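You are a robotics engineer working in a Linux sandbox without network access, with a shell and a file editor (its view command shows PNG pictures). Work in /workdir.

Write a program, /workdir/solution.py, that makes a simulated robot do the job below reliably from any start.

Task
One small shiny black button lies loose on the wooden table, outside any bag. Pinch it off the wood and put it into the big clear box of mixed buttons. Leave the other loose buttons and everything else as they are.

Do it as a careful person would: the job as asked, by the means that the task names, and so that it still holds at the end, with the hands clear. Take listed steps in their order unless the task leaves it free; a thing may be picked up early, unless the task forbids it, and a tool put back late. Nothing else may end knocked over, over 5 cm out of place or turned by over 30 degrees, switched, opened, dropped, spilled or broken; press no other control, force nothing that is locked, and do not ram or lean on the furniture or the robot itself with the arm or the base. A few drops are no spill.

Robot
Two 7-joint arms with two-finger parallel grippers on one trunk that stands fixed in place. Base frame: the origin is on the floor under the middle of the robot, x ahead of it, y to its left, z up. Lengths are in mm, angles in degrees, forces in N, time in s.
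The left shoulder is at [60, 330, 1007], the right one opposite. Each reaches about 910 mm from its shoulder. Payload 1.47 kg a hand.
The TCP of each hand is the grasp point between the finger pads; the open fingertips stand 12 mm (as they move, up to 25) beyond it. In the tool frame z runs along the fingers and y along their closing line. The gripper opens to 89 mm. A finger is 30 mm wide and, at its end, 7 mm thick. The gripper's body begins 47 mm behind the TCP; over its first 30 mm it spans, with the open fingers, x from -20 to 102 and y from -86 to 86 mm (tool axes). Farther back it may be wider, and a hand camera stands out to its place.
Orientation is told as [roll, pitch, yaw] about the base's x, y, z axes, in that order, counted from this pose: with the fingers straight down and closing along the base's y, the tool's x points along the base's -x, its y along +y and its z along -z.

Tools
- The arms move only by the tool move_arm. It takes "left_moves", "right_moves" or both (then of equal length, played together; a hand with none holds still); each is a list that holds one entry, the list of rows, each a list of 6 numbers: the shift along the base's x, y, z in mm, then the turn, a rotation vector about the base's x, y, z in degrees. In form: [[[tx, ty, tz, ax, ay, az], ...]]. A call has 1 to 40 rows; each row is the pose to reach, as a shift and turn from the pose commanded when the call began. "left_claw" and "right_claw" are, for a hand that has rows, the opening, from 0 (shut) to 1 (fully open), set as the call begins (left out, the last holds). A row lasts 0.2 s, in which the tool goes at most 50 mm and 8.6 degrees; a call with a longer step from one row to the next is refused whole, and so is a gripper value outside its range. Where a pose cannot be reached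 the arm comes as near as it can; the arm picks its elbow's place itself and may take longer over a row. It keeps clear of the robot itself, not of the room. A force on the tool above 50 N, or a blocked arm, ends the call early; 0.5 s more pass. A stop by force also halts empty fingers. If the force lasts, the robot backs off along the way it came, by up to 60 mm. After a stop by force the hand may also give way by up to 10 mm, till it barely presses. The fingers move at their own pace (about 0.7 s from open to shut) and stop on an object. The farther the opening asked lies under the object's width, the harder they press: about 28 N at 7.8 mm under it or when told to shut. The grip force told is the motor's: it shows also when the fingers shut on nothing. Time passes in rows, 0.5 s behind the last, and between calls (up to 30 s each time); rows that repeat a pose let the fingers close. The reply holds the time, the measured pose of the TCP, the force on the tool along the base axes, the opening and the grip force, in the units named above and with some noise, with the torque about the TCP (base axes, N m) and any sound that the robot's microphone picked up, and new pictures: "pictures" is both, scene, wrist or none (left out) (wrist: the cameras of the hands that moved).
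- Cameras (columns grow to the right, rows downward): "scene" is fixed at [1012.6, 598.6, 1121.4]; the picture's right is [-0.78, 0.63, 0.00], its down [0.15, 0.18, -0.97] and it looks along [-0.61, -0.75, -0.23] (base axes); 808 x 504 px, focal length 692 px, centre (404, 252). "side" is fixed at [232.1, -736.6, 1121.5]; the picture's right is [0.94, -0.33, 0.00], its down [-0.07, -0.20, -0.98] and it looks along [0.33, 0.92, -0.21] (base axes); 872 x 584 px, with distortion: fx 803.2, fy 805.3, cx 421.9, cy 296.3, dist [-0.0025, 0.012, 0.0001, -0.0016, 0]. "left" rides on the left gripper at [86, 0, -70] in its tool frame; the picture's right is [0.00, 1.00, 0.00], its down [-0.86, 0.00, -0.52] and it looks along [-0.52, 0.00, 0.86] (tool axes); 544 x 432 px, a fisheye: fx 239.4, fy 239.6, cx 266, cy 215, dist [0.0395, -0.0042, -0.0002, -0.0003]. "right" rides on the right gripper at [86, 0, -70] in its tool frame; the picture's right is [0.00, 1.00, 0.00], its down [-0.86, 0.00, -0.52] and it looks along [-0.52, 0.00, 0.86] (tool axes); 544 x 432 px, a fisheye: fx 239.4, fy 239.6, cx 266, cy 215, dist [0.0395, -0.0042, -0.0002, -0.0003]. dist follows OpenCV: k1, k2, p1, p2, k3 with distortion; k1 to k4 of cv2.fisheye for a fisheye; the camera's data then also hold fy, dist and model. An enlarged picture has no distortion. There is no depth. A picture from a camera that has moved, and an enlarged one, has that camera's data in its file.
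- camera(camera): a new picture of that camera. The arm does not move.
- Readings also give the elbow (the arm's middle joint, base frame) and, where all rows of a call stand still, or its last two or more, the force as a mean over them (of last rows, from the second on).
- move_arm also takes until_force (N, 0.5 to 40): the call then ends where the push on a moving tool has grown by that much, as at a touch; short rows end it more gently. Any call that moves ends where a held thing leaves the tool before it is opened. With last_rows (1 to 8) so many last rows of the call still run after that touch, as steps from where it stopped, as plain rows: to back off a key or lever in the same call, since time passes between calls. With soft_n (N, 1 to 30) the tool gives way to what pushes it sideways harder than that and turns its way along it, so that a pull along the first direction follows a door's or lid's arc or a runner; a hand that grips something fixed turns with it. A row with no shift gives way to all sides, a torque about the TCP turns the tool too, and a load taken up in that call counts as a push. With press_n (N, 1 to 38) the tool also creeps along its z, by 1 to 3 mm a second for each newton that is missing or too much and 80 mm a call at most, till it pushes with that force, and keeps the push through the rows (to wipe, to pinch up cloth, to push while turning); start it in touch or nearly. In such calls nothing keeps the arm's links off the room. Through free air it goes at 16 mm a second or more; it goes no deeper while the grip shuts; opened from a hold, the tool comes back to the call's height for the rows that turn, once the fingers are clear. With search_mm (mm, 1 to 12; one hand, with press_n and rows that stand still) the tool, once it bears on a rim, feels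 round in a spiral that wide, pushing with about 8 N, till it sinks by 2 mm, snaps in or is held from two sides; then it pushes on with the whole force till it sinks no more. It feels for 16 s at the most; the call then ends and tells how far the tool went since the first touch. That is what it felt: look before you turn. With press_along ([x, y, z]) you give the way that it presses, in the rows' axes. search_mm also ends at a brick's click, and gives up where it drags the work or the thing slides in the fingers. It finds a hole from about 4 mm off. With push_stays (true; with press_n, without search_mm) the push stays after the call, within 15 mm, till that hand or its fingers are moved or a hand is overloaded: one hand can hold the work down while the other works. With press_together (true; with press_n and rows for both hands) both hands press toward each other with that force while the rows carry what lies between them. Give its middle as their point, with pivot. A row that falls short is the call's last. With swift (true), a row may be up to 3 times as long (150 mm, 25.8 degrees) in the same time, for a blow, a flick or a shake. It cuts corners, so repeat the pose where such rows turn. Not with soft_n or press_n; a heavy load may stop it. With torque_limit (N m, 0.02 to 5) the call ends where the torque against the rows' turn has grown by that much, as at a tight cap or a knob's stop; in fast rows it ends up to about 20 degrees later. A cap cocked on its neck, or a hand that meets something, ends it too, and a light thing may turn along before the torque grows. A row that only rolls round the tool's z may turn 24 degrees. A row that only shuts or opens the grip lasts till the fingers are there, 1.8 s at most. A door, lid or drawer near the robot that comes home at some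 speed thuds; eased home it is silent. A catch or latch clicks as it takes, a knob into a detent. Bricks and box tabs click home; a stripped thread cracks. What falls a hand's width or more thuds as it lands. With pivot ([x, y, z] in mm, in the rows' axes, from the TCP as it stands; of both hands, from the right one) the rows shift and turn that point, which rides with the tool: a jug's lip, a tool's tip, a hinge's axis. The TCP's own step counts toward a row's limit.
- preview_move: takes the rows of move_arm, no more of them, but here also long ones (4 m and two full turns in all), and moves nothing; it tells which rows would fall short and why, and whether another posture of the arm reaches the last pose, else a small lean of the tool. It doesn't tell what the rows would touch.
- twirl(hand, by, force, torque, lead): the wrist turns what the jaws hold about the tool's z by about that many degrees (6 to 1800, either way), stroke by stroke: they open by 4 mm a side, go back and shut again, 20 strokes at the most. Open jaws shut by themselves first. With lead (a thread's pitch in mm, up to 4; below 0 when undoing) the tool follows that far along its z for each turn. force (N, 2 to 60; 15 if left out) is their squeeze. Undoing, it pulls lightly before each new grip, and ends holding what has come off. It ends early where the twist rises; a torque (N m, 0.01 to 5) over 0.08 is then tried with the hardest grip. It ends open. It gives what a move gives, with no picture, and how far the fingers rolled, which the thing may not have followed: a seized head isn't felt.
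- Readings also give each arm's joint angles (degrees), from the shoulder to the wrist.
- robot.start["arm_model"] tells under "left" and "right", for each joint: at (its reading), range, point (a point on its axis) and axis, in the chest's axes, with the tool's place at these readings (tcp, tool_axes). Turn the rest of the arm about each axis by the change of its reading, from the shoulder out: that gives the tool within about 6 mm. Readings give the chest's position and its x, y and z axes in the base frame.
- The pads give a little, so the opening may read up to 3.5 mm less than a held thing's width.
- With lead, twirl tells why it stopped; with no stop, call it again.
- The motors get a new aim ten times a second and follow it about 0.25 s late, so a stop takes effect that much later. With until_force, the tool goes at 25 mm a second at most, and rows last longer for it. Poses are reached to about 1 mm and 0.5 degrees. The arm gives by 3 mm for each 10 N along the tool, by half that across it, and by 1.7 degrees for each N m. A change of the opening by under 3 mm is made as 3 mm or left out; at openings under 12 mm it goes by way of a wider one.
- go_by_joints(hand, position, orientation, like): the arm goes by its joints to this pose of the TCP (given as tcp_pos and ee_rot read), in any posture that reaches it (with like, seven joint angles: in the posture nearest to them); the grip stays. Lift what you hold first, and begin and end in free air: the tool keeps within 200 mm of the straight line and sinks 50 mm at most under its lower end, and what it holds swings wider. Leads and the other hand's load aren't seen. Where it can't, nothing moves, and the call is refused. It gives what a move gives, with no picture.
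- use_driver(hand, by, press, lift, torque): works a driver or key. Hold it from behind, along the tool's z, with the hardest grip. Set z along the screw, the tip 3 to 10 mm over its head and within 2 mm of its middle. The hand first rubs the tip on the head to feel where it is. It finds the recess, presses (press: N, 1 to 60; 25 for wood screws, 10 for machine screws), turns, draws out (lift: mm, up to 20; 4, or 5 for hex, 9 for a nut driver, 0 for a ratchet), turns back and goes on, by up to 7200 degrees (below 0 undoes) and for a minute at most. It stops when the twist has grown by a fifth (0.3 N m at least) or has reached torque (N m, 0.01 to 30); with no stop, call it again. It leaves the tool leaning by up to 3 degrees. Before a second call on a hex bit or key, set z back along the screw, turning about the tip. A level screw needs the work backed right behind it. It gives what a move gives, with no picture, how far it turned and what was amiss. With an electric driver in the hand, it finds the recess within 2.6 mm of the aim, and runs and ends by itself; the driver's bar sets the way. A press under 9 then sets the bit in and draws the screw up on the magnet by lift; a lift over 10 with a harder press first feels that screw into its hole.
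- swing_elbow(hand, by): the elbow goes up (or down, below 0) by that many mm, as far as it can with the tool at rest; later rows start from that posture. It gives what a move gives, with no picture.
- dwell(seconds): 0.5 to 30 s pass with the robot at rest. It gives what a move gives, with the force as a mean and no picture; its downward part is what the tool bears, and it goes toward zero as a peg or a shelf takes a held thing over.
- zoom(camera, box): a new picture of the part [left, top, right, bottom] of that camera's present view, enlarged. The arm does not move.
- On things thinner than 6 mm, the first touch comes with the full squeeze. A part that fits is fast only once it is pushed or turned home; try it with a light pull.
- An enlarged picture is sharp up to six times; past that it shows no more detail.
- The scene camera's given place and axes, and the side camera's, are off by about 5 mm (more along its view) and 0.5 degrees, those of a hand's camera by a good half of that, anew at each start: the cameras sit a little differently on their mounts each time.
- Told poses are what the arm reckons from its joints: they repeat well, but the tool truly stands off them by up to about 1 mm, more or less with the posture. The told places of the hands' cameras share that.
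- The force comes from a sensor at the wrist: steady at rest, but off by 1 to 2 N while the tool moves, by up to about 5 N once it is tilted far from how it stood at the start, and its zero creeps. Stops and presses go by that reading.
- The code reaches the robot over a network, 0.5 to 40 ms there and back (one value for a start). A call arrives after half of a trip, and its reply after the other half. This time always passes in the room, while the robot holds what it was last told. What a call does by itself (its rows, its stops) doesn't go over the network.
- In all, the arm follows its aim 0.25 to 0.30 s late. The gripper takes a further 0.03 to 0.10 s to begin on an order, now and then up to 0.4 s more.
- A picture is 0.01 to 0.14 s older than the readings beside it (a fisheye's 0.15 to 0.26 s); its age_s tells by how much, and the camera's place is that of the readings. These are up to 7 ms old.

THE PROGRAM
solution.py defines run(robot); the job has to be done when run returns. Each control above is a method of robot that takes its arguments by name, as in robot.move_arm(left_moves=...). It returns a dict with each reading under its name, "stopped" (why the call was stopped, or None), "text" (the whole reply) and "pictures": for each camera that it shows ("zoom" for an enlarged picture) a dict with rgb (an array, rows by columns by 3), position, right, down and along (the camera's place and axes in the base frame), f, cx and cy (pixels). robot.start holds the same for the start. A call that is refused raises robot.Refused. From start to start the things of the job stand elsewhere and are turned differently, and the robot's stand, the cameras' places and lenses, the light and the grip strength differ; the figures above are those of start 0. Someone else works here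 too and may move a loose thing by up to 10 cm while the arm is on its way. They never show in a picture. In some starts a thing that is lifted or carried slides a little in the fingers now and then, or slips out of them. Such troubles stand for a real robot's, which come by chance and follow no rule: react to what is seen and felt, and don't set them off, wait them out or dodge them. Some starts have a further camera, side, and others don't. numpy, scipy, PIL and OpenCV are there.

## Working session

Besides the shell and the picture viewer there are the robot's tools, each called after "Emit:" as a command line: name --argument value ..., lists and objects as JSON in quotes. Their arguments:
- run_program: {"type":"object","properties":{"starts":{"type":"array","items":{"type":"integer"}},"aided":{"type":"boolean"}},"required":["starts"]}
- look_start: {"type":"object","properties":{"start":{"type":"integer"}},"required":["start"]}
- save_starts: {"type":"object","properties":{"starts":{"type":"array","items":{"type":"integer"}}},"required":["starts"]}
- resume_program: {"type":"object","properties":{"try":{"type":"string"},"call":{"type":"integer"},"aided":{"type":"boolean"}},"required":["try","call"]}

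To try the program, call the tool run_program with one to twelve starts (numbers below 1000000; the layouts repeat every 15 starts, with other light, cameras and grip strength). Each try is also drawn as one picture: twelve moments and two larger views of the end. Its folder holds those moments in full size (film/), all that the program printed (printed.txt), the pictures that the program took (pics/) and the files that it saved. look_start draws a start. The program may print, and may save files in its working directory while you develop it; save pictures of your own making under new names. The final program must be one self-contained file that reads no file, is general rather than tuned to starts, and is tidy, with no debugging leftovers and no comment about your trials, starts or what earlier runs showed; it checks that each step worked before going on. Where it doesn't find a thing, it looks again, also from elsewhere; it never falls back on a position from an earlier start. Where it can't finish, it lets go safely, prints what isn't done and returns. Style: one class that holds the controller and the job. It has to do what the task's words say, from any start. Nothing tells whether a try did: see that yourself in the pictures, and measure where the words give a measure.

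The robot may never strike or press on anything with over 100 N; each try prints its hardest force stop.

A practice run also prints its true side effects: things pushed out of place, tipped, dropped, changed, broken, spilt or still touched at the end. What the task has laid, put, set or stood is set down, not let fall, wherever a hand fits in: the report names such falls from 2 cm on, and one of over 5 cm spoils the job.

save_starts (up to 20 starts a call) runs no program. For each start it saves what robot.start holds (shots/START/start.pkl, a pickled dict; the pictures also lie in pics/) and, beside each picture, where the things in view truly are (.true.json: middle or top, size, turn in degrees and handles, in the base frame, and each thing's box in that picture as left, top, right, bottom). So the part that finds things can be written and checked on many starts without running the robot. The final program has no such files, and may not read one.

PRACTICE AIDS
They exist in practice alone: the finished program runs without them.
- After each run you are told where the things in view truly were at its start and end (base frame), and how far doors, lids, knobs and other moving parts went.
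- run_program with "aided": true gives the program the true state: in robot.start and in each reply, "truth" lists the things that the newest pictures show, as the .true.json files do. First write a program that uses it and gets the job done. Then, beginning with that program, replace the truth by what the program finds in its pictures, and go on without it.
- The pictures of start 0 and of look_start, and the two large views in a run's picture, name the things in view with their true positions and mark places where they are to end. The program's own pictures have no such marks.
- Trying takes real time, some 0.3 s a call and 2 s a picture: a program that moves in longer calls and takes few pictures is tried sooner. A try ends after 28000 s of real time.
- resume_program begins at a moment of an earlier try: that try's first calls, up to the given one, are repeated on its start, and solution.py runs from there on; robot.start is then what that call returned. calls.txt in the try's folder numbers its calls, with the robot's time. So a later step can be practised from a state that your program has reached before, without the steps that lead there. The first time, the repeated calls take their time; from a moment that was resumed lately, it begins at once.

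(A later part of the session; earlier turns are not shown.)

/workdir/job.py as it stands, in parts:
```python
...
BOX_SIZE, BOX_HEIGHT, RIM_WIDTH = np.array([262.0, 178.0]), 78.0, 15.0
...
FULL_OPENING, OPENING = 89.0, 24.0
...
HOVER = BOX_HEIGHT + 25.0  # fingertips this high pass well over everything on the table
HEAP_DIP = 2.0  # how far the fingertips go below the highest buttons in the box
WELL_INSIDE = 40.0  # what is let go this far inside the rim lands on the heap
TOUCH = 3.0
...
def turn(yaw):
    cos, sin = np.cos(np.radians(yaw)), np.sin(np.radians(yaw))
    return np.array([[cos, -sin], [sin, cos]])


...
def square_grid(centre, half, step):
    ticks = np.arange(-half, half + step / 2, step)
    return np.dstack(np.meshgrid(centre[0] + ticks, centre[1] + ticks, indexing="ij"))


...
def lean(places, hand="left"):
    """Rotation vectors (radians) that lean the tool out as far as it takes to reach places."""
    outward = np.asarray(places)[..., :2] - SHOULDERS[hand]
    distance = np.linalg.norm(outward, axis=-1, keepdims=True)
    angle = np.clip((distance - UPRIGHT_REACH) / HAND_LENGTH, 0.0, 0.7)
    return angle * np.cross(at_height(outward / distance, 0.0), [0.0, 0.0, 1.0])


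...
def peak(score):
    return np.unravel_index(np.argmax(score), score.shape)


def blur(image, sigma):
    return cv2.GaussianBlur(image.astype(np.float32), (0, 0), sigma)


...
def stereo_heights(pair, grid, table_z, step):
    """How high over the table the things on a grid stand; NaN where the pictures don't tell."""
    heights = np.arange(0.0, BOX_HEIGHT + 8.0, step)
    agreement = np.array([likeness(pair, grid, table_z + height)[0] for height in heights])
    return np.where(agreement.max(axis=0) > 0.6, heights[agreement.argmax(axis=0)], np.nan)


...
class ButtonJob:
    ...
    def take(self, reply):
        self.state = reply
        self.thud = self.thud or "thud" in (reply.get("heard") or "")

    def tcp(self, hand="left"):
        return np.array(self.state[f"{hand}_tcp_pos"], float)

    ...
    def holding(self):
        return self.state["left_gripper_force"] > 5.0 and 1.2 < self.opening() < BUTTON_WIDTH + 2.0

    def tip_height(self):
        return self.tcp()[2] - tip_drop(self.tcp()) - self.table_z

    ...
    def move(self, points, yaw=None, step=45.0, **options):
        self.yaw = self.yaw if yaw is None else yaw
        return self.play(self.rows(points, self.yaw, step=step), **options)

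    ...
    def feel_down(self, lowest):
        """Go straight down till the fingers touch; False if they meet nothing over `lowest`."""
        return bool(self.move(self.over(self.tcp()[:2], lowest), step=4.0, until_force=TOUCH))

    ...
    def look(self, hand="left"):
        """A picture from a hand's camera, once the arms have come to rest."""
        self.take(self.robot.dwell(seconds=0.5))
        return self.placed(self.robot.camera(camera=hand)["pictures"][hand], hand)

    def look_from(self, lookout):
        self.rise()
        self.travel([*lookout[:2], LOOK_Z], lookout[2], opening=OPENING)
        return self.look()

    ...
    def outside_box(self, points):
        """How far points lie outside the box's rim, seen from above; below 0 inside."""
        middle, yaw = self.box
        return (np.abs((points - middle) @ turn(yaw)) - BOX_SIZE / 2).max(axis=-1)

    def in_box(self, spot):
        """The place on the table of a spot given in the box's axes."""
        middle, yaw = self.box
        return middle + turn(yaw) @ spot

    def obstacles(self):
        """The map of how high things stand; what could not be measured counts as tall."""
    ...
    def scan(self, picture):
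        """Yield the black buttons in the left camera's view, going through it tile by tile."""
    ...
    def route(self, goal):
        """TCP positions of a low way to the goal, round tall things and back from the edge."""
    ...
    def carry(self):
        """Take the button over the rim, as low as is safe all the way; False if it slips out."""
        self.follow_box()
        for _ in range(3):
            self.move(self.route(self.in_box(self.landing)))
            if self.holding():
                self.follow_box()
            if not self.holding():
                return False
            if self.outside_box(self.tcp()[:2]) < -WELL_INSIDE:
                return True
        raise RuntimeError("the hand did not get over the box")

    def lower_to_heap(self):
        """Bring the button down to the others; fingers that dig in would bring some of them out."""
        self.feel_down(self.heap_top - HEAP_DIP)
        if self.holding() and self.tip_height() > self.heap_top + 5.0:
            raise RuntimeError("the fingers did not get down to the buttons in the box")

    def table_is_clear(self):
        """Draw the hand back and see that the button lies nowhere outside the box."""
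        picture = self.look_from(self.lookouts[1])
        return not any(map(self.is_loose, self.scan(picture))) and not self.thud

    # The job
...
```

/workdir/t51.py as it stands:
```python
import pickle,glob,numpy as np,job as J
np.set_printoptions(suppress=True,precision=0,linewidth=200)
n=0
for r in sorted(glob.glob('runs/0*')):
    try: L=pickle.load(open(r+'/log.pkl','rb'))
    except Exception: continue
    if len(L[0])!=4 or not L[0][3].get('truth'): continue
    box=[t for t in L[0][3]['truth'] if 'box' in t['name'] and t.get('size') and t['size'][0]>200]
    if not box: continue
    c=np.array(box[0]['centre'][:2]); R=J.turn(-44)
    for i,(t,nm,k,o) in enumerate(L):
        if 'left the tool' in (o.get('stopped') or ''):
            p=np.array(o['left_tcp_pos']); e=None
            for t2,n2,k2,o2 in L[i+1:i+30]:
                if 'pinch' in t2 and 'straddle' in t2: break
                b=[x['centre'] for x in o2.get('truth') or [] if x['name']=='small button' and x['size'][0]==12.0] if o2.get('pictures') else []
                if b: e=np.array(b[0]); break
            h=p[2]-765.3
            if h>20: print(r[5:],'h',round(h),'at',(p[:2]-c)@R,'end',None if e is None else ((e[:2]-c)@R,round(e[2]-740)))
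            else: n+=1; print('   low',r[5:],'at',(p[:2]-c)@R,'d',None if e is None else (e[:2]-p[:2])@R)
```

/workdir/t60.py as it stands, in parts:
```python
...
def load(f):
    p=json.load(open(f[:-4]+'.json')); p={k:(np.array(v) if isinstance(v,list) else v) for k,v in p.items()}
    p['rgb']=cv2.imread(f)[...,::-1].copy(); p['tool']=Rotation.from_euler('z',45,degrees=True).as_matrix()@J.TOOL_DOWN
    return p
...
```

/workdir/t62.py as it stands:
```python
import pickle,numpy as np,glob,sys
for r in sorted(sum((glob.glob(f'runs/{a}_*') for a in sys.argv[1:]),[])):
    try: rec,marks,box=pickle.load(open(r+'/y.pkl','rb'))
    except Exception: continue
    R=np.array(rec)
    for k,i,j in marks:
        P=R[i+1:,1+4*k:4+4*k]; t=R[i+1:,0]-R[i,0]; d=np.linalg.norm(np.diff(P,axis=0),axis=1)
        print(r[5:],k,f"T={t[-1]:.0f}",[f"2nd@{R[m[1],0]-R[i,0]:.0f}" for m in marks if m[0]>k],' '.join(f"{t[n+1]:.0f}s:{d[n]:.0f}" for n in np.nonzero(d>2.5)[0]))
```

```bash
cd /workdir; sed -n 278,440p job.py
```

```text
        if score.max() > best:
            best, found = score.max(), places[peak(score)]
    return found


def hand_underside(yaw, margin):
    """Points under the hand's parts, from the TCP, and their heights over the fingertips."""
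    points = square_grid((0.0, 0.0), 120.0, MAP_STEP).reshape(-1, 2)
    x, y = (points @ tool_plane(yaw)).T
    heights = np.full(len(points), np.inf)
    for height, least, most, half in reversed(HAND_PARTS):
        heights[(x > least - margin) & (x < most + margin) & (np.abs(y) < half + margin)] = height
    return points[np.isfinite(heights)], heights[np.isfinite(heights)]


def sight_lines():
    """Points on the camera's lines of sight to the fingertips: tool x and y, and height."""
    tips = np.array([[TIP_EDGE + 4.0, side * (OPENING / 2 + 4.0), 0.0] for side in (-1, 0, 1)])
    camera = [*CAMERA_MOUNT[:2], TIP - CAMERA_MOUNT[2]]
    lines = tips + np.linspace(0.2, 1.0, 20)[:, None, None] * (camera - tips)
    return lines[..., :2], lines[..., 2]


class ButtonJob:
    def __init__(self, robot):
        self.robot = robot
        self.state = robot.start
        self.yaw = 0.0
        self.map = square_grid(MAP_CENTRE, MAP_HALF, MAP_STEP)
        self.wood = np.zeros(self.map.shape[:2], bool)
        self.relief = np.full(self.map.shape[:2], np.nan)  # heights over the table
        self.inland = None  # distances from the table's edge, below 0 off the table
        self.seen_z = None  # the table's height as the left camera sees it
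        self.table_z = None  # the same, until the fingers have felt it
        self.box = None  # its middle and yaw
        self.lookouts = None  # the pair of places from which it was found
        self.first_pictures = []  # how the table looked before anything was touched
        self.heap_top = None  # how high the buttons lie in the box
        self.landing = None  # a broad, high place on them, in the box's axes
        self.last_place = np.full(2, np.inf)  # where the button was last seen or held
        self.missed_yaws = []
        self.thud = False  # whether something was heard to fall since the last pinch began

    # Moving

    def take(self, reply):
        self.state = reply
        self.thud = self.thud or "thud" in (reply.get("heard") or "")

    def tcp(self, hand="left"):
        return np.array(self.state[f"{hand}_tcp_pos"], float)

    def attitude(self, hand="left"):
        return Rotation.from_euler("xyz", self.state[f"{hand}_ee_rot"], degrees=True)

    def opening(self):
        return self.state["left_gripper_width"]

    def holding(self):
        return self.state["left_gripper_force"] > 5.0 and 1.2 < self.opening() < BUTTON_WIDTH + 2.0

    def tip_height(self):
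        return self.tcp()[2] - tip_drop(self.tcp()) - self.table_z

    def over(self, place, height):
        """The TCP position that puts the fingertips this high over a place on the table."""
        return np.array([*place, self.table_z + height + tip_drop(place)])

    def rows(self, points, yaw, hand="left", step=45.0):
        """Rows that take a hand through these TCP positions, fingers down, at this yaw."""
        twist = Rotation.from_euler("z", yaw, degrees=True) * self.attitude(hand).inv()
        rows = [np.zeros(6)]
        for point in np.reshape(points, (-1, 3)):
            swing = (Rotation.from_rotvec(lean(point, hand)) * twist).as_rotvec(degrees=True)
            goal = np.array([point - self.tcp(hand), swing]).ravel()
            way, angle = np.linalg.norm((goal - rows[-1]).reshape(2, 3), axis=1)
            rows.extend(np.linspace(rows[-1], goal, int(max(way / step, angle / 8.0)) + 2)[1:])
        return np.array(rows[1:]).tolist()

    def play(self, rows, hand="left", opening=None, **options):
        """Play rows on one hand; returns why the call stopped early, if it did."""
        options[f"{hand}_moves"] = [rows]
        if opening is not None:
            options[f"{hand}_claw"] = opening / FULL_OPENING
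        self.take(self.robot.move_arm(**options))
        return self.state["stopped"]

    def move(self, points, yaw=None, step=45.0, **options):
        self.yaw = self.yaw if yaw is None else yaw
        return self.play(self.rows(points, self.yaw, step=step), **options)

    def travel(self, points, yaw=None, **options):
        """A move through free air, in which nothing may stop the hand."""
        while yaw is not None and abs(yaw - self.yaw) > 150.0:
            self.travel(self.tcp(), (yaw + self.yaw) / 2)
        stopped = self.move(points, yaw, **options)
        if stopped:
            raise RuntimeError(f"the hand was stopped on its way ({stopped})")

    def stay(self, count=1, **options):
        return self.play([[0.0] * 6] * count, **options)

    def rise(self):
        if self.table_z is not None and self.tip_height() < HOVER - 2.0:
            self.move(self.over(self.tcp()[:2], HOVER), step=20.0)

    def feel_down(self, lowest):
        """Go straight down till the fingers touch; False if they meet nothing over `lowest`."""
        return bool(self.move(self.over(self.tcp()[:2], lowest), step=4.0, until_force=TOUCH))

    def let_go(self):
        """Open the fingers a little and draw them straight out."""
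        for _ in range(3):
            self.stay(opening=OPENING)
            if self.opening() > BUTTON_WIDTH + 6.0:
                break
        self.rise()

    def get_ready(self):
        post = [*WATCH_POST[:2], LOOK_Z + 60.0]
        if self.play(self.rows(post, WATCH_POST[2], "right"), "right", OPENING):
            raise RuntimeError("the right hand was stopped on its way aside")
        x, y, yaw = LOOKOUTS[0][1]
        try:
            self.take(self.robot.go_by_joints(hand="left", position=[x, y, LOOK_Z],
                                              orientation=[0.0, 0.0, yaw], like=ELBOW_UP))
        except self.robot.Refused:
            print("The left arm goes on in the posture that it has.")

    # Looking

    def placed(self, picture, hand):
        """The picture, with the pose of the hand that took it."""
        tool = self.attitude(hand).as_matrix() @ TOOL_DOWN
        return {**picture, "tcp": self.tcp(hand), "tool": tool}

    def look(self, hand="left"):
        """A picture from a hand's camera, once the arms have come to rest."""
        self.take(self.robot.dwell(seconds=0.5))
        return self.placed(self.robot.camera(camera=hand)["pictures"][hand], hand)

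    def look_from(self, lookout):
        self.rise()
        self.travel([*lookout[:2], LOOK_Z], lookout[2], opening=OPENING)
        return self.look()

    def enlarge(self, picture, centre, half, z):
        """A sharp picture of a level square in the left camera's view, or None if out of view."""
        column, row, inside = project(picture, at_height(square_grid(centre, half, half / 10), z))
        if inside.mean() < 0.15:
            return None
        box = [int(column[inside].min()), int(row[inside].min()),
               int(column[inside].max()) + 1, int(row[inside].max()) + 1]
        return self.placed(self.robot.zoom(camera="left", box=box)["pictures"]["zoom"], "left")

    def map_wood(self, picture):
        """Add a picture to the maps of the bare wood and of the table's edge."""
        image, seen = top_view(picture, self.map, self.table_z)
        self.wood |= seen & woody(blur(image, 0.7))
        labels = ndimage.label(morph(self.wood, cv2.MORPH_OPEN, 15.0 / MAP_STEP))[0]
        areas = np.bincount(labels.ravel(), weights=labels.ravel() > 0)
        boards = np.argwhere((areas > 0.1 * areas.max())[labels])[:, ::-1].astype(np.int32)
        table = cv2.fillConvexPoly(np.zeros(labels.shape, np.uint8), cv2.convexHull(boards), 1)
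```

```bash
cd /workdir; sed -n 440,470p job.py; python3 t51.py | tail -80
```

```text
        table = cv2.fillConvexPoly(np.zeros(labels.shape, np.uint8), cv2.convexHull(boards), 1)
        self.inland = MAP_STEP * (ndimage.distance_transform_edt(table)
                                  - ndimage.distance_transform_edt(1 - table))

    def map_relief(self, pair):
        """Add a stereo pair to the map of how high things stand on the table."""
        self.relief = np.fmin(self.relief, stereo_heights(pair, self.map, self.seen_z, 4.0))

    def measure_heap(self, pair):
        """Find how high the buttons lie in the box and where to lay one more; False if unclear."""
        (middle, yaw), step = self.box, 1.2
        grid = square_grid(middle, 84.0, step)
        heights, inside = stereo_heights(pair, grid, self.seen_z, 1.0), -self.outside_box(grid)
        if np.isfinite(heights[inside > 55.0]).mean() < 0.5:
            return False
        self.heap_top = min(np.nanpercentile(heights[inside > 55.0], 97), BOX_HEIGHT)
        depth = np.clip(np.nan_to_num(self.heap_top - heights, nan=15.0), 0.0, 15.0)
        depth = np.where(inside > 62.0, blur(depth, 9.0 / step), np.inf)
        fall = depth + OPENING / 2 * np.linalg.norm(lean(grid), axis=-1)
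        self.landing = (grid[peak(-fall)] - middle) @ turn(yaw)
        return True

    def survey(self):
        """Map the table, find the box on it and measure how high the buttons lie in it."""
        for self.lookouts in LOOKOUTS:
            pair = [self.look_from(lookout) for lookout in self.lookouts]
            self.table_z = self.seen_z = self.seen_z or table_height(pair, self.map)
            if self.table_z is None:
                continue
            for picture in pair:
                self.map_wood(picture)
002_start0 h 24 at [-313.   23.] end (array([-312.,   24.]), 1)
   low 004_start1 at [-376.   20.] d [75. -4.]
004_start4 h 30 at [-374.   29.] end (array([-374.,   29.]), 1)
004_start4 h 99 at [-104.  -10.] end (array([-103.,    3.]), 43)
008_start19 h 88 at [-287.   12.] end None
008_start7 h 89 at [-157.  -18.] end None
010_start4 h 87 at [-102.   17.] end (array([-94.,  53.]), 46)
013_start26 h 87 at [-85.  -0.] end (array([-110.,    1.]), 15)
   low 014_start4 at [-274.    6.] d [-27. -12.]
015_start4 h 85 at [-122.    5.] end (array([-161.,  129.]), 2)
023_start35 h 84 at [-28. -27.] end (array([-14., -34.]), 49)
023_start4 h 90 at [-0. 11.] end (array([18., 35.]), 58)
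026_start30 h 85 at [0. 7.] end (array([16.,  3.]), 49)
   low 026_start35 at [-259.    1.] d [-23.  -5.]
026_start4 h 86 at [-33. -13.] end (array([-55.,  -4.]), 54)
027_start35 h 48 at [-195.    0.] end (array([-223.,    5.]), 1)
027_start35 h 84 at [-169.   -1.] end (array([-201.,    6.]), 1)
027_start35 h 83 at [-157.   -3.] end (array([-197.,  -10.]), 6)
028_start43 h 78 at [-7. 15.] end (array([-7., 27.]), 60)
028_start44 h 66 at [-180.   -1.] end (array([-193.,   -8.]), 1)
028_start51 h 72 at [-47.   9.] end (array([-63.,  10.]), 32)
   low 034_start53 at [-274.    2.] d [-21. -36.]
034_start53 h 83 at [-161.   -6.] end (array([-165.,    1.]), 5)
034_start54 h 84 at [-129.   -5.] end (array([-143., -487.]), -739)
   low 034_start56 at [-353.    0.] d [-1. -0.]
034_start57 h 76 at [-16.   1.] end (array([-51.,  14.]), 40)
   low 034_start61 at [-310.    1.] d [-30.   7.]
039_start35 h 84 at [-154.    5.] end (array([-108.,  112.]), 6)
039_start53 h 71 at [-25.  15.] end (array([-46.,  20.]), 47)
039_start54 h 74 at [-10. -27.] end (array([ -1., -39.]), 59)
```

```bash
cd /workdir; cat t60.py; echo ----; cat t61.py; echo; ls runs | wc -l; ls runs/049_99 runs/049_99/pics | head -40; cat runs/049_99/printed.txt
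```

```text
import glob,json,cv2,numpy as np,job as J,sys
from multiprocessing import Pool
from scipy.spatial.transform import Rotation
def load(f):
    p=json.load(open(f[:-4]+'.json')); p={k:(np.array(v) if isinstance(v,list) else v) for k,v in p.items()}
    p['rgb']=cv2.imread(f)[...,::-1].copy(); p['tool']=Rotation.from_euler('z',45,degrees=True).as_matrix()@J.TOOL_DOWN
    return p
def one(r):
    fs=sorted(glob.glob(r+'/pics/0*_left.png'))[1:3]
    if len(fs)<2: return
    pair=[load(f) for f in fs]
    for p in pair: p.setdefault('model','fisheye'); p.setdefault('dist',[0.0395,-0.0042,-0.0002,-0.0003])
    m=J.square_grid(J.MAP_CENTRE,J.MAP_HALF,J.MAP_STEP); z=J.table_height(pair,m)
    if z is None: return
    s,mid,yaw=max((J.fit_box(p,m,z) for p in pair),key=lambda f:f[0])
    g=J.square_grid(mid,84.0,1.2); h=J.stereo_heights(pair,g,z,1.0); L=(g-mid)@J.turn(yaw); ins=-(np.abs(L)-J.BOX_SIZE/2).max(-1)
    v=h[ins>55]
    return r[5:],z,mid,yaw,np.isfinite(v).mean(),np.nanpercentile(v,[25,50,75,90,97]),h,g
if __name__=='__main__':
    R=[x for x in Pool(6).map(one,sorted(glob.glob('runs/04[034]*')+glob.glob('runs/039*'))) if x]
    import pickle; pickle.dump(R,open('heaps.pkl','wb'))
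    for x in R: print(x[0],x[1],x[2],x[3],round(x[4],2),x[5])
    print(np.mean([x[5] for x in R],0),np.std([x[5] for x in R],0))
----
import pickle,glob,re,numpy as np,job_v8 as J,t60,os
import cv2
rows=[]; R=J.turn(-44)
for r in sorted(glob.glob('runs/0[0-3]*')):
    try: L=pickle.load(open(r+'/log.pkl','rb'))
    except Exception: continue
    if len(L[0])!=4 or not L[0][3].get('truth'): continue
    box=[t for e in L[:12] for t in e[3].get('truth') or [] if t['name']=='button box']
    if not box: continue
    c=np.array(box[0]['centre'][:2]); T=[]
    for t,n,k,o in L:
        b=[x for x in o.get('truth') or [] if x['name']=='small button' and x['size'][0]==12]
        if b and o.get('time_s'):
            p=np.array(b[0]['centre']); l=(p[:2]-c)@R
            if T or (o['left_gripper_force']<5 and abs(l[0])<120 and abs(l[1])<80): T.append((o['time_s'],*l,p[2]-740))
    if len(T)<2: continue
    T=np.array(T); step=np.linalg.norm(np.diff(T[:,1:],axis=0),axis=1)
    rows.append((r[5:],T[0,1],T[0,2],T[0,3],T[-1,0]-T[0,0],step.max(),np.linalg.norm(T[-1,1:]-T[0,1:])))
for r in sorted(glob.glob('runs/04[34]*')):
    rec,marks,box=pickle.load(open(r+'/y.pkl','rb')); A=np.array(rec)
    for k,i,j in marks:
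        P=A[i:j,1+4*k:4+4*k]; l=(P[0,:2]-box[0])@R
        if abs(l[0])<120: rows.append((r[5:],*l,P[1,2]-740,A[j-1,0]-A[i,0],np.linalg.norm(np.diff(P,axis=0),axis=1).max(),np.linalg.norm(P[-1]-P[1])))
for r in sorted(glob.glob('runs/047*')):
    m=re.search(r'at (-?\d+),(-?\d+) z (\d+)>(\d+) d (\S+)',open(r+'/printed.txt').read())
    if int(m[1])>-120: d=max(map(int,m[5].split(','))); rows.append((r[5:],int(m[1]),int(m[2]),int(m[4]),6,99 if '92' in r[8:] else d,0))
for r in sorted(glob.glob('runs/040*')):
    fs=sorted(glob.glob(r+'/pics/*_left.png'))[1:]; P=[t60.load(f) for f in fs[:22]]
    near=lambda p,q: np.linalg.norm(p['position']-q['position'])<8
    ks=[k for k in range(2,len(P)-1) if near(P[k],P[0]) and near(P[k+1],P[1])]
    class Rb: start={}
    j=J.ButtonJob(Rb); j.seen_z=J.table_height(P[:2],j.map); s,*j.box=max((J.fit_box(p,j.map,j.seen_z) for p in P[:2]),key=lambda f:f[0])
    j.measure_heap(P[ks[0]:ks[0]+2]); rows.append((r[5:],*j.landing,j.heap_top,30,99 if r[-3:] in('101','106','109') else 0,0))
pickle.dump(rows,open('spots.pkl','wb'))

out,box,z=pickle.load(open('runs/045_start0/top.pkl','rb')); K=4.5
g=np.dstack(np.meshgrid(np.arange(-135,135,1/K),np.arange(90,-90,-1/K)))@R.T+[652,-70]
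im=(J.colours_at(out[3][0],J.at_height(g,z+63))[0][...,::-1]*0.6).astype(np.uint8).copy()
for n,x,y,zz,t,st,d in sorted(rows,key=lambda r:r[5]>40):
    ev=st>40; c=(int((x+135)*K),int((90-y)*K)); cv2.circle(im,c,8 if ev else 4,(0,0,255) if ev else (0,165,255) if d>25 else (0,255,0),-1)
    if ev: print(n,round(x),round(y),round(zz),round(t),round(st))
print(len(rows)); cv2.imwrite('v/m.png',im)

220ls: cannot access 'runs/049_99': No such file or directory
ls: cannot access 'runs/049_99/pics': No such file or directory
cat: runs/049_99/printed.txt: No such file or directory
```

```bash
cd /workdir; cat > t63.py <<'E'
import pickle,numpy as np,job as J,cv2
from scipy import ndimage
R=pickle.load(open('heaps.pkl','rb')); print(len(R))
step=1.2
for sig in (6,8,10,12):
  for wd in (0,0.3,0.6):
    P=[]
    for n,z,mid,yaw,fin,pc,h,g in R:
        L=(g-mid)@J.turn(yaw); ins=-(np.abs(L)-J.BOX_SIZE/2).max(-1)
        top=np.nanpercentile(h[ins>55],97)
        depth=np.clip(np.nan_to_num(top-h,nan=15.0),0,15)
        m=J.blur(depth,sig/step); rough=np.sqrt(np.maximum(J.blur(depth**2,sig/step)-m*m,0))
        c=np.where(ins>60,rough+wd*m,np.inf)
        P.append(L[J.peak(-c)])
    P=np.array(P); near=np.linalg.norm(P-[-20,-24],axis=1)<10
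    print(sig,wd,np.median(P,0).round(),near.mean().round(2),P[~near].round().tolist()[:8])
E
python3 t63.py
```

```text
32
6 0 [-71.  28.] 0.0 [[-71.0, 28.0], [-71.0, -28.0], [-71.0, 28.0], [-71.0, 28.0], [13.0, -17.0], [-65.0, 26.0], [-71.0, 27.0], [-71.0, 28.0]]
6 0.3 [5. 8.] 0.09 [[65.0, -7.0], [4.0, 12.0], [-2.0, 10.0], [15.0, -17.0], [4.0, 9.0], [7.0, 10.0], [64.0, -7.0], [32.0, -18.0]]
6 0.6 [ 4. 10.] 0.0 [[64.0, -5.0], [6.0, 16.0], [4.0, 13.0], [-1.0, 11.0], [4.0, 9.0], [4.0, 9.0], [7.0, 10.0], [63.0, -8.0]]
8 0 [-71.  28.] 0.0 [[-71.0, 28.0], [-71.0, -28.0], [-71.0, 28.0], [-71.0, 28.0], [-71.0, -27.0], [-71.0, 27.0], [-71.0, 28.0], [-71.0, 28.0]]
8 0.3 [  4. -16.] 0.16 [[36.0, -20.0], [2.0, 10.0], [-11.0, -20.0], [15.0, -16.0], [41.0, -29.0], [-6.0, -23.0], [22.0, -14.0], [-10.0, -18.0]]
8 0.6 [5. 7.] 0.06 [[63.0, -4.0], [64.0, -7.0], [2.0, 10.0], [-2.0, 9.0], [16.0, -16.0], [5.0, 7.0], [9.0, 8.0], [62.0, -9.0]]
10 0 [-71.  28.] 0.03 [[-71.0, 28.0], [-71.0, -28.0], [-71.0, 28.0], [-71.0, 28.0], [-71.0, -25.0], [-71.0, 28.0], [-71.0, 28.0], [-71.0, 28.0]]
10 0.3 [  3. -16.] 0.22 [[38.0, -20.0], [2.0, 7.0], [-11.0, -20.0], [16.0, -15.0], [24.0, -12.0], [-6.0, -24.0], [23.0, -11.0], [-9.0, -17.0]]
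10 0.6 [6. 1.] 0.12 [[60.0, -7.0], [2.0, 8.0], [-2.0, 8.0], [15.0, -14.0], [16.0, 1.0], [10.0, 7.0], [25.0, 11.0], [-9.0, -17.0]]
12 0 [-71.  28.] 0.0 [[-71.0, 28.0], [-71.0, -28.0], [-71.0, 28.0], [-71.0, 28.0], [-71.0, -23.0], [-71.0, 28.0], [-5.0, -23.0], [-71.0, 28.0]]
12 0.3 [  4. -15.] 0.22 [[40.0, -19.0], [3.0, 3.0], [-10.0, -19.0], [15.0, -14.0], [22.0, -9.0], [-4.0, -22.0], [23.0, -10.0], [-7.0, -17.0]]
12 0.6 [ 9. -2.] 0.16 [[48.0, -19.0], [3.0, 6.0], [38.0, -15.0], [16.0, -13.0], [16.0, -3.0], [11.0, 4.0], [25.0, 9.0], [-6.0, -16.0]]
```

```bash
cd /workdir; python3 t62.py 048 049; ls runs | tail -30; cat runs/049_start99/printed.txt
```

```text
048_start121 0 T=115 [] 
048_start122 0 T=146 ['2nd@107'] 13s:19 14s:4
048_start122 1 T=40 [] 
048_start124 0 T=134 ['2nd@100'] 
048_start124 1 T=34 [] 19s:54
048_start127 0 T=117 [] 
048_start128 0 T=83 [] 
048_start131 0 T=100 [] 
048_start133 0 T=119 [] 
048_start134 0 T=115 [] 
048_start135 0 T=172 ['2nd@132'] 137s:5
048_start135 1 T=40 [] 9s:6
048_start136 1 T=39 [] 
049_start122 0 T=66 [] 
049_start128 0 T=65 [] 2s:100 4s:16 6s:12 6s:28 16s:5 16s:4
049_start134 0 T=66 [] 
049_start135 0 T=66 [] 
049_start79 0 T=65 [] 
049_start80 0 T=66 [] 
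049_start83 0 T=67 [] 5s:3
049_start84 0 T=66 [] 
049_start86 0 T=66 [] 2s:4
049_start89 0 T=65 [] 2s:3 4s:3 27s:8
047_start94
047_start95
047_start96
047_start97
047_start98
047_start99
048_start120
048_start121
048_start122
048_start124
048_start127
048_start128
048_start129
048_start131
048_start133
048_start134
048_start135
048_start136
049_start122
049_start128
049_start134
049_start135
049_start79
049_start80
049_start83
049_start84
049_start86
049_start89
049_start94
049_start99
none
```

```bash
cd /workdir; python3 - <<'E'
s=open('job.py').read()
def rep(a,b):
    global s
    assert s.count(a)==1,a
    s=s.replace(a,b)
rep('''HEAP_DIP = 2.0  # how far the fingertips go below the highest buttons in the box
''','''LANDING = (-30.0, 0.0)  # from the box's middle: far from its walls, on the side easier to reach
HEAP_DIP = 8.0  # how far the fingertips go below the highest buttons in the box
SETTLING = 10.0  # seconds that loose buttons are given to come to rest
''')
rep('''        self.landing = None  # a broad, high place on them, in the box's axes
''','')
rep('''        """Find how high the buttons lie in the box and where to lay one more; False if unclear."""
        (middle, yaw), step = self.box, 1.2
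        grid = square_grid(middle, 84.0, step)
        heights, inside = stereo_heights(pair, grid, self.seen_z, 1.0), -self.outside_box(grid)
        if np.isfinite(heights[inside > 55.0]).mean() < 0.5:
            return False
        self.heap_top = min(np.nanpercentile(heights[inside > 55.0], 97), BOX_HEIGHT)
        depth = np.clip(np.nan_to_num(self.heap_top - heights, nan=15.0), 0.0, 15.0)
        depth = np.where(inside > 62.0, blur(depth, 9.0 / step), np.inf)
        fall = depth + OPENING / 2 * np.linalg.norm(lean(grid), axis=-1)
        self.landing = (grid[peak(-fall)] - middle) @ turn(yaw)
        return True
''','''        """Find how high the buttons lie in the box; False if the pictures don't tell."""
        grid = square_grid(self.box[0], 84.0, 1.2)
        heights = stereo_heights(pair, grid, self.seen_z, 1.0)[self.outside_box(grid) < -55.0]
        if np.isfinite(heights).mean() < 0.5:
            return False
        self.heap_top = min(np.nanpercentile(heights, 97), BOX_HEIGHT)
        return True
''')
rep('''    def in_box(self, spot):
        """The place on the table of a spot given in the box's axes."""
        middle, yaw = self.box
        return middle + turn(yaw) @ spot

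''','')
rep("self.route(self.in_box(self.landing))","self.route(self.box[0] + LANDING)")
rep('''        """Bring the button down to the others; fingers that dig in would bring some of them out."""
        self.feel_down(self.heap_top - HEAP_DIP)
        if self.holding() and self.tip_height() > self.heap_top + 5.0:
            raise RuntimeError("the fingers did not get down to the buttons in the box")
''','''        """Touch the button down on the others, then ease off so that they can settle under it."""
        self.feel_down(self.heap_top - HEAP_DIP)
        if self.holding() and self.tip_height() > self.heap_top + 5.0:
            raise RuntimeError("the fingers did not get down to the buttons in the box")
        self.move(self.tcp() + [0.0, 0.0, HEAP_DIP / 2])
        self.take(self.robot.dwell(seconds=SETTLING))
''')
rep('''        """Draw the hand back and see that the button lies nowhere outside the box."""
        picture = self.look_from(self.lookouts[1])
        return not any(map(self.is_loose, self.scan(picture))) and not self.thud
''','''        """Draw the hand back, let all come to rest and see that the button has stayed in."""
        self.look_from(self.lookouts[1])
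        self.take(self.robot.dwell(seconds=SETTLING / 2))
        return not any(map(self.is_loose, self.scan(self.look()))) and not self.thud
''')
open('job.py','w').write(s)
E
cp job.py job_v10.py; cat job.py devwrap.py > solution.py; python3 -c "import solution"
```

```text
(no output)
```

Emit:
run_program --starts '[140,141,142,143,144,145,146,147,148,149,150,151]' --aided true

```text
start 140: the program ran to its end; ended at 56 s after 45 calls; force stops 0; side effects: small button was let fall 4 cm into its place; picture: runs/050_start140/film.png
truly, at the start (base frame, mm): small button middle [415.0, 275.0, 741.0], turned 134.0 degrees; button box middle [722.0, 0.0, 779.0], turned -44.0 degrees; baseball cap middle [577.0, 387.0, 768.0]; zip bag middle [581.0, 195.0, 740.0]; large button middle [625.0, 142.0, 742.0], turned 12.0 degrees; large button middle [608.0, 114.0, 742.0], turned 52.0 degrees; large button middle [652.0, 158.0, 742.0], turned -28.0 degrees; small button middle [692.0, 179.0, 741.0], turned 79.0 degrees; zip bag middle [720.0, 204.0, 741.0]; zip bag middle [752.0, 280.0, 741.0]; zip bag middle [752.0, 262.0, 740.0]
truly, at the end (base frame, mm): small button middle [627.0, 60.0, 779.0], turned 6.0 degrees; button box middle [722.0, 0.0, 779.0], turned -44.0 degrees; zip bag middle [581.0, 195.0, 740.0]; large button middle [608.0, 114.0, 742.0], turned 52.0 degrees; large button middle [625.0, 142.0, 742.0], turned 12.0 degrees; large button middle [652.0, 158.0, 742.0], turned -28.0 degrees; small button middle [692.0, 179.0, 741.0], turned 79.0 degrees; baseball cap middle [577.0, 387.0, 768.0]; zip bag middle [720.0, 204.0, 741.0]; zip bag middle [776.0, 195.0, 743.0]; large button middle [778.0, 110.0,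 742.0], turned 110.0 degrees; zip bag middle [752.0, 262.0, 740.0]; zip bag middle [752.0, 280.0, 741.0]; bag of large cream buttons middle [822.0, 154.0, 753.0], turned -45.0 degrees; zip bag middle [783.0, 306.0, 742.0]; bag of blue buttons middle [839.0, 188.0, 746.0], turned -45.0 degrees
Done: the black button is in the box.
carry:NO(h=81 w=0.0 out=-60) at -105,-21 z 39>39 d 0,1,1,0,0,0 t=12.3

start 141: the program ran to its end; ended at 100 s after 85 calls; force stops 0; side effects: none; picture: runs/050_start141/film.png
truly, at the start (base frame, mm): small button middle [641.0, 251.0, 741.0], turned 159.0 degrees; button box middle [687.0, -35.0, 779.0], turned -44.0 degrees; baseball cap middle [542.0, 352.0, 768.0]; zip bag middle [546.0, 160.0, 740.0]; large button middle [590.0, 107.0, 742.0], turned 12.0 degrees; large button middle [573.0, 79.0, 742.0], turned 52.0 degrees; large button middle [616.0, 122.0, 742.0], turned -28.0 degrees; small button middle [656.0, 144.0, 741.0], turned 79.0 degrees
truly, at the end (base frame, mm): small button middle [655.0, -34.0, 795.0], turned 164.0 degrees; button box middle [687.0, -35.0, 779.0], turned -44.0 degrees; zip bag middle [546.0, 160.0, 740.0]; large button middle [590.0, 107.0, 742.0], turned 12.0 degrees; large button middle [573.0, 79.0, 742.0], turned 52.0 degrees; large button middle [616.0, 122.0, 742.0], turned -28.0 degrees; small button middle [656.0, 144.0, 741.0], turned 79.0 degrees; baseball cap middle [542.0, 352.0, 768.0]; zip bag middle [685.0, 169.0, 741.0]; zip bag middle [716.0, 227.0, 740.0]; zip bag middle [716.0, 244.0, 741.0]; zip bag middle [741.0, 159.0, 743.0]; large button middle [743.0, 75.0, 742.0], turned 110.0 degrees; bag of large cream buttons middle [787.0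, 119.0, 753.0], turned -45.0 degrees; zip bag middle [748.0, 271.0, 742.0]; bag of blue buttons middle [804.0, 152.0, 746.0], turned -45.0 degrees
Done: the black button is in the box.
carry:NO(h=83 w=0.0 out=-25) at -22,-22 z 70>55 d 14,0,1,0,0,0 t=11.4

start 142: the program ran to its end; ended at 70 s after 51 calls; force stops 0; side effects: none; picture: runs/050_start142/film.png
truly, at the start (base frame, mm): small button middle [407.0, 206.0, 741.0], turned -171.0 degrees; button box middle [722.0, -71.0, 779.0], turned -44.0 degrees; baseball cap middle [578.0, 316.0, 768.0]; zip bag middle [581.0, 124.0, 740.0]; large button middle [608.0, 43.0, 742.0], turned 52.0 degrees; large button middle [625.0, 71.0, 742.0], turned 12.0 degrees
truly, at the end (base frame, mm): small button middle [687.0, -64.0, 796.0], turned -173.0 degrees; button box middle [722.0, -71.0, 779.0], turned -44.0 degrees; zip bag middle [581.0, 124.0, 740.0]; baseball cap middle [578.0, 316.0, 768.0]; large button middle [625.0, 71.0, 742.0], turned 12.0 degrees; large button middle [608.0, 43.0, 742.0], turned 52.0 degrees; large button middle [652.0, 87.0, 742.0], turned -28.0 degrees; small button middle [692.0, 108.0, 741.0], turned 79.0 degrees; zip bag middle [720.0, 133.0, 741.0]; zip bag middle [752.0, 191.0, 740.0]; zip bag middle [752.0, 209.0, 741.0]; zip bag middle [776.0, 124.0, 743.0]; zip bag middle [784.0, 235.0, 742.0]; large button middle [778.0, 39.0, 742.0], turned 110.0 degrees; bag of large cream buttons middle [822.0, 83.0, 753.0], turned -45.0 degrees; bag of a few white buttons middle [803.0, 285.0, 743.0], turned -45.0 degrees
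Done: the black button is in the box.
at -17,-19 z 71>56 d 20,1,0,0,0,0 t=11.6

start 143: the program ran to its end; ended at 90 s after 65 calls; force stops 0; side effects: none; picture: runs/050_start143/film.png
truly, at the start (base frame, mm): small button middle [450.0, 275.0, 741.0], turned -94.0 degrees; button box middle [722.0, 0.0, 779.0], turned -44.0 degrees; baseball cap middle [578.0, 387.0, 768.0]; zip bag middle [581.0, 195.0, 740.0]; large button middle [608.0, 114.0, 742.0], turned 52.0 degrees; large button middle [625.0, 142.0, 742.0], turned 12.0 degrees
truly, at the end (base frame, mm): small button middle [687.0, 6.0, 793.0], turned 70.0 degrees; button box middle [722.0, 0.0, 779.0], turned -44.0 degrees; zip bag middle [581.0, 195.0, 740.0]; large button middle [608.0, 114.0, 742.0], turned 52.0 degrees; large button middle [625.0, 142.0, 742.0], turned 12.0 degrees; large button middle [652.0, 157.0, 742.0], turned -28.0 degrees; small button middle [692.0, 179.0, 741.0], turned 79.0 degrees; baseball cap middle [578.0, 387.0, 768.0]; zip bag middle [720.0, 204.0, 741.0]; zip bag middle [776.0, 194.0, 743.0]; zip bag middle [752.0, 262.0, 740.0]; large button middle [778.0, 110.0, 742.0], turned 110.0 degrees; zip bag middle [752.0, 279.0, 741.0]; bag of large cream buttons middle [822.0, 154.0, 753.0], turned -45.0 degrees; zip bag middle [784.0, 306.0, 742.0]; bag of blue buttons middle [839.0, 187.0, 746.0], turned -45.0 degrees
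Done: the black button is in the box.
carry:NO(h=85 w=0.0 out=24) at -21,-15 z 65>53 d 13,0,0,0,0,0 t=11.6

start 144: the program ran to its end; ended at 72 s after 51 calls; force stops 0; side effects: none; picture: runs/050_start144/film.png
truly, at the start (base frame, mm): small button middle [421.0, 159.0, 741.0], turned 60.0 degrees; button box middle [722.0, -70.0, 779.0], turned -44.0 degrees; baseball cap middle [577.0, 317.0, 768.0]; zip bag middle [581.0, 124.0, 740.0]
truly, at the end (base frame, mm): small button middle [692.0, -82.0, 787.0], turned 115.0 degrees; button box middle [722.0, -70.0, 779.0], turned -44.0 degrees; zip bag middle [581.0, 124.0, 740.0]; baseball cap middle [577.0, 317.0, 768.0]; large button middle [625.0, 71.0, 742.0], turned 12.0 degrees; large button middle [608.0, 44.0, 742.0], turned 52.0 degrees; large button middle [652.0, 87.0, 742.0], turned -28.0 degrees; small button middle [692.0, 109.0, 741.0], turned 79.0 degrees; zip bag middle [720.0, 133.0, 741.0]; zip bag middle [752.0, 191.0, 740.0]; zip bag middle [752.0, 209.0, 741.0]; zip bag middle [776.0, 124.0, 743.0]; zip bag middle [783.0, 235.0, 742.0]; large button middle [778.0, 40.0, 742.0], turned 110.0 degrees; bag of large cream buttons middle [822.0, 84.0, 753.0], turned -45.0 degrees; bag of a few white buttons middle [802.0, 285.0, 743.0], turned -45.0 degrees
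Done: the black button is in the box.
at -14,-29 z 49>48 d 1,0,0,0,0,0 t=12.1

start 145: the program ran to its end; ended at 54 s after 45 calls; force stops 0; side effects: small button was let fall 3 cm into its place; picture: runs/050_start145/film.png
truly, at the start (base frame, mm): small button middle [428.0, 274.0, 741.0], turned 79.0 degrees; button box middle [722.0, 0.0, 779.0], turned -44.0 degrees; large button middle [608.0, 114.0, 742.0], turned 52.0 degrees; baseball cap middle [577.0, 387.0, 768.0]; large button middle [625.0, 142.0, 742.0], turned 12.0 degrees; large button middle [652.0, 158.0, 742.0], turned -28.0 degrees; zip bag middle [581.0, 195.0, 740.0]; small button middle [692.0, 179.0, 741.0], turned 79.0 degrees
truly, at the end (base frame, mm): small button middle [689.0, 12.0, 788.0], turned 22.0 degrees; button box middle [722.0, 0.0, 779.0], turned -44.0 degrees; zip bag middle [581.0, 195.0, 740.0]; large button middle [608.0, 114.0, 742.0], turned 52.0 degrees; large button middle [625.0, 142.0, 742.0], turned 12.0 degrees; large button middle [652.0, 158.0, 742.0], turned -28.0 degrees; small button middle [692.0, 179.0, 741.0], turned 79.0 degrees; baseball cap middle [577.0, 387.0, 768.0]; zip bag middle [720.0, 204.0, 741.0]; zip bag middle [776.0, 195.0, 743.0]; large button middle [778.0, 110.0, 742.0], turned 110.0 degrees; zip bag middle [752.0, 262.0, 740.0]; zip bag middle [752.0, 280.0, 741.0]; bag of large cream buttons middle [822.0, 154.0, 753.0], turned -45.0 degrees; zip bag middle [783.0, 306.0, 742.0]; bag of blue buttons middle [839.0, 188.0, 746.0], turned -45.0 degrees
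Done: the black button is in the box.
carry:NO(h=79 w=0.0 out=-68) at -27,-21 z 49>48 d 1,1,1,0,0,0 t=12.4

start 146: the program ran to its end; ended at 72 s after 50 calls; force stops 0; side effects: none; picture: runs/050_start146/film.png
truly, at the start (base frame, mm): small button middle [455.0, 189.0, 741.0], turned 50.0 degrees; button box middle [722.0, -70.0, 779.0], turned -44.0 degrees; baseball cap middle [577.0, 317.0, 768.0]; zip bag middle [581.0, 124.0, 740.0]; large button middle [608.0, 44.0, 742.0], turned 52.0 degrees; large button middle [625.0, 71.0, 742.0], turned 12.0 degrees; large button middle [652.0, 87.0, 742.0], turned -28.0 degrees; zip bag middle [752.0, 209.0, 741.0]; small button middle [692.0, 109.0, 741.0], turned 79.0 degrees; zip bag middle [720.0, 133.0, 741.0]; zip bag middle [752.0, 191.0, 740.0]; zip bag middle [783.0, 235.0, 742.0]; bag of a few white buttons middle [802.0, 285.0, 743.0], turned -45.0 degrees
truly, at the end (base frame, mm): small button middle [693.0, -70.0, 796.0], turned 74.0 degrees; button box middle [722.0, -70.0, 779.0], turned -44.0 degrees; zip bag middle [581.0, 124.0, 740.0]; baseball cap middle [577.0, 317.0, 768.0]; large button middle [625.0, 71.0, 742.0], turned 12.0 degrees; large button middle [608.0, 44.0, 742.0], turned 52.0 degrees; large button middle [652.0, 87.0, 742.0], turned -28.0 degrees; small button middle [692.0, 109.0, 741.0], turned 79.0 degrees; zip bag middle [720.0, 133.0, 741.0]; zip bag middle [752.0, 191.0, 740.0]; zip bag middle [752.0, 209.0, 741.0]; zip bag middle [776.0, 124.0, 743.0]; zip bag middle [783.0, 235.0, 742.0]; large button middle [778.0, 40.0, 742.0], turned 110.0 degrees; bag of large cream buttons middle [822.0, 84.0, 753.0], turned -45.0 degrees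; bag of a few white buttons middle [802.0, 285.0, 743.0], turned -45.0 degrees
Done: the black button is in the box.
at -17,-19 z 72>56 d 16,0,0,0,1,0 t=12.3

start 147: the program ran to its end; ended at 70 s after 51 calls; force stops 0; side effects: none; picture: runs/050_start147/film.png
truly, at the start (base frame, mm): small button middle [538.0, 53.0, 741.0], turned -79.0 degrees; button box middle [722.0, -70.0, 779.0], turned -44.0 degrees; baseball cap middle [577.0, 317.0, 768.0]; zip bag middle [581.0, 124.0, 740.0]
truly, at the end (base frame, mm): small button middle [705.0, -109.0, 801.0], turned -177.0 degrees; button box middle [722.0, -70.0, 779.0], turned -44.0 degrees; zip bag middle [581.0, 124.0, 740.0]; baseball cap middle [577.0, 317.0, 768.0]; large button middle [625.0, 71.0, 742.0], turned 12.0 degrees; large button middle [608.0, 44.0, 742.0], turned 52.0 degrees; large button middle [652.0, 87.0, 742.0], turned -28.0 degrees; small button middle [692.0, 109.0, 741.0], turned 79.0 degrees; zip bag middle [720.0, 133.0, 741.0]; zip bag middle [752.0, 191.0, 740.0]; zip bag middle [752.0, 209.0, 741.0]; zip bag middle [776.0, 124.0, 743.0]; zip bag middle [783.0, 235.0, 742.0]; large button middle [778.0, 40.0, 742.0], turned 110.0 degrees; bag of large cream buttons middle [822.0, 84.0, 753.0], turned -45.0 degrees; bag of a few white buttons middle [802.0, 285.0, 743.0], turned -45.0 degrees
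Done: the black button is in the box.
at 13,-38 z 62>61 d 0,1,0,0,1,0 t=12.5

start 148: the program ran to its end; ended at 65 s after 46 calls; force stops 0; side effects: none; picture: runs/050_start148/film.png
truly, at the start (base frame, mm): small button middle [401.0, 169.0, 741.0], turned -130.0 degrees; button box middle [687.0, -106.0, 779.0], turned -44.0 degrees; baseball cap middle [542.0, 281.0, 768.0]; zip bag middle [546.0, 89.0, 740.0]; large button middle [573.0, 8.0, 742.0], turned 52.0 degrees; large button middle [590.0, 36.0, 742.0], turned 12.0 degrees; large button middle [616.0, 52.0, 742.0], turned -28.0 degrees; small button middle [656.0, 73.0, 741.0], turned 79.0 degrees; zip bag middle [685.0, 98.0, 741.0]; zip bag middle [716.0, 174.0, 741.0]; zip bag middle [716.0, 156.0, 740.0]
truly, at the end (base frame, mm): small button middle [647.0, -92.0, 793.0], turned -148.0 degrees; button box middle [687.0, -106.0, 779.0], turned -44.0 degrees; baseball cap middle [542.0, 281.0, 768.0]; zip bag middle [546.0, 89.0, 740.0]; large button middle [590.0, 36.0, 742.0], turned 12.0 degrees; large button middle [616.0, 52.0, 742.0], turned -28.0 degrees; large button middle [573.0, 8.0, 742.0], turned 52.0 degrees; small button middle [656.0, 73.0, 741.0], turned 79.0 degrees; zip bag middle [685.0, 98.0, 741.0]; zip bag middle [716.0, 174.0, 741.0]; zip bag middle [716.0, 156.0, 740.0]; zip bag middle [741.0, 89.0, 743.0]; zip bag middle [748.0, 200.0, 742.0]; bag of a few white buttons middle [767.0, 250.0, 743.0], turned -45.0 degrees; large button middle [743.0, 4.0, 742.0], turned 110.0 degrees; bag of large cream buttons middle [787.0, 48.0, 753.0], turned -45.0 degrees
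Done: the black button is in the box.
at -35,-16 z 54>53 d 0,0,1,1,0,0 t=11.8

start 149: the program ran to its end; ended at 72 s after 51 calls; force stops 0; side effects: none; picture: runs/050_start149/film.png
truly, at the start (base frame, mm): small button middle [421.0, 186.0, 741.0], turned -65.0 degrees; button box middle [722.0, -70.0, 779.0], turned -44.0 degrees; baseball cap middle [577.0, 317.0, 768.0]; zip bag middle [581.0, 124.0, 740.0]; large button middle [625.0, 71.0, 742.0], turned 12.0 degrees; large button middle [608.0, 44.0, 742.0], turned 52.0 degrees; large button middle [652.0, 87.0, 742.0], turned -28.0 degrees; small button middle [692.0, 109.0, 741.0], turned 79.0 degrees; zip bag middle [720.0, 133.0, 741.0]
truly, at the end (base frame, mm): small button middle [697.0, -74.0, 794.0], turned -53.0 degrees; button box middle [722.0, -70.0, 779.0], turned -44.0 degrees; zip bag middle [581.0, 124.0, 740.0]; baseball cap middle [577.0, 317.0, 768.0]; large button middle [625.0, 71.0, 742.0], turned 12.0 degrees; large button middle [608.0, 44.0, 742.0], turned 52.0 degrees; large button middle [652.0, 87.0, 742.0], turned -28.0 degrees; small button middle [692.0, 109.0, 741.0], turned 79.0 degrees; zip bag middle [720.0, 133.0, 741.0]; zip bag middle [752.0, 191.0, 740.0]; zip bag middle [752.0, 209.0, 741.0]; zip bag middle [776.0, 124.0, 743.0]; zip bag middle [783.0, 235.0, 742.0]; large button middle [778.0, 40.0, 742.0], turned 110.0 degrees; bag of large cream buttons middle [822.0, 84.0, 753.0], turned -45.0 degrees; bag of a few white buttons middle [802.0, 285.0, 743.0], turned -45.0 degrees
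Done: the black button is in the box.
at -17,-19 z 70>54 d 16,0,0,0,0,0 t=11.9

start 150: the program ran to its end; ended at 68 s after 51 calls; force stops 0; side effects: none; picture: runs/050_start150/film.png
truly, at the start (base frame, mm): small button middle [443.0, 164.0, 741.0], turned 13.0 degrees; button box middle [652.0, -70.0, 779.0], turned -44.0 degrees; baseball cap middle [507.0, 317.0, 768.0]; zip bag middle [511.0, 124.0, 740.0]; large button middle [538.0, 44.0, 742.0], turned 52.0 degrees; large button middle [554.0, 71.0, 742.0], turned 12.0 degrees; large button middle [581.0, 87.0, 742.0], turned -28.0 degrees; small button middle [621.0, 109.0, 741.0], turned 79.0 degrees; zip bag middle [649.0, 133.0, 741.0]; zip bag middle [681.0, 209.0, 741.0]; zip bag middle [681.0, 191.0, 740.0]; large button middle [708.0, 40.0, 742.0], turned 110.0 degrees; zip bag middle [713.0, 235.0, 742.0]; zip bag middle [705.0, 124.0, 743.0]; bag of a few white buttons middle [732.0, 285.0, 743.0], turned -45.0 degrees
truly, at the end (base frame, mm): small button middle [617.0, -63.0, 794.0], turned 36.0 degrees; button box middle [652.0, -70.0, 779.0], turned -44.0 degrees; zip bag middle [511.0, 124.0, 740.0]; large button middle [581.0, 87.0, 742.0], turned -28.0 degrees; large button middle [554.0, 71.0, 742.0], turned 12.0 degrees; baseball cap middle [507.0, 317.0, 768.0]; small button middle [621.0, 109.0, 741.0], turned 79.0 degrees; large button middle [538.0, 44.0, 742.0], turned 52.0 degrees; zip bag middle [649.0, 133.0, 741.0]; zip bag middle [681.0, 191.0, 740.0]; zip bag middle [681.0, 209.0, 741.0]; zip bag middle [705.0, 124.0, 743.0]; zip bag middle [713.0, 235.0, 742.0]; large button middle [708.0, 40.0, 742.0], turned 110.0 degrees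; bag of large cream buttons middle [751.0, 84.0, 753.0], turned -45.0 degrees; bag of blue buttons middle [769.0, 117.0, 746.0], turned -45.0 degrees
Done: the black button is in the box.
at -22,-22 z 68>54 d 16,1,1,0,1,0 t=12.2

start 151: the program ran to its end; ended at 94 s after 82 calls; force stops 0; side effects: none; picture: runs/050_start151/film.png
truly, at the start (base frame, mm): small button middle [395.0, 206.0, 741.0], turned 1.0 degrees; button box middle [652.0, -70.0, 779.0], turned -44.0 degrees; baseball cap middle [507.0, 317.0, 768.0]; large button middle [538.0, 44.0, 742.0], turned 52.0 degrees; large button middle [554.0, 71.0, 742.0], turned 12.0 degrees; zip bag middle [511.0, 124.0, 740.0]; large button middle [581.0, 87.0, 742.0], turned -28.0 degrees
truly, at the end (base frame, mm): small button middle [617.0, -61.0, 792.0], turned 109.0 degrees; button box middle [652.0, -70.0, 779.0], turned -44.0 degrees; zip bag middle [511.0, 124.0, 740.0]; large button middle [581.0, 87.0, 742.0], turned -28.0 degrees; large button middle [554.0, 71.0, 742.0], turned 12.0 degrees; baseball cap middle [507.0, 317.0, 768.0]; small button middle [621.0, 109.0, 741.0], turned 79.0 degrees; large button middle [538.0, 44.0, 742.0], turned 52.0 degrees; zip bag middle [649.0, 133.0, 741.0]; zip bag middle [681.0, 191.0, 740.0]; zip bag middle [681.0, 209.0, 741.0]; zip bag middle [705.0, 124.0, 743.0]; zip bag middle [713.0, 235.0, 742.0]; large button middle [708.0, 40.0, 742.0], turned 110.0 degrees; bag of large cream buttons middle [751.0, 84.0, 753.0], turned -45.0 degrees; bag of blue buttons middle [769.0, 117.0, 746.0], turned -45.0 degrees
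Done: the black button is in the box.
carry:NO(h=8 w=0.0 out=173) at -24,-10 z 63>52 d 12,0,0,1,1,0 t=11.7
```

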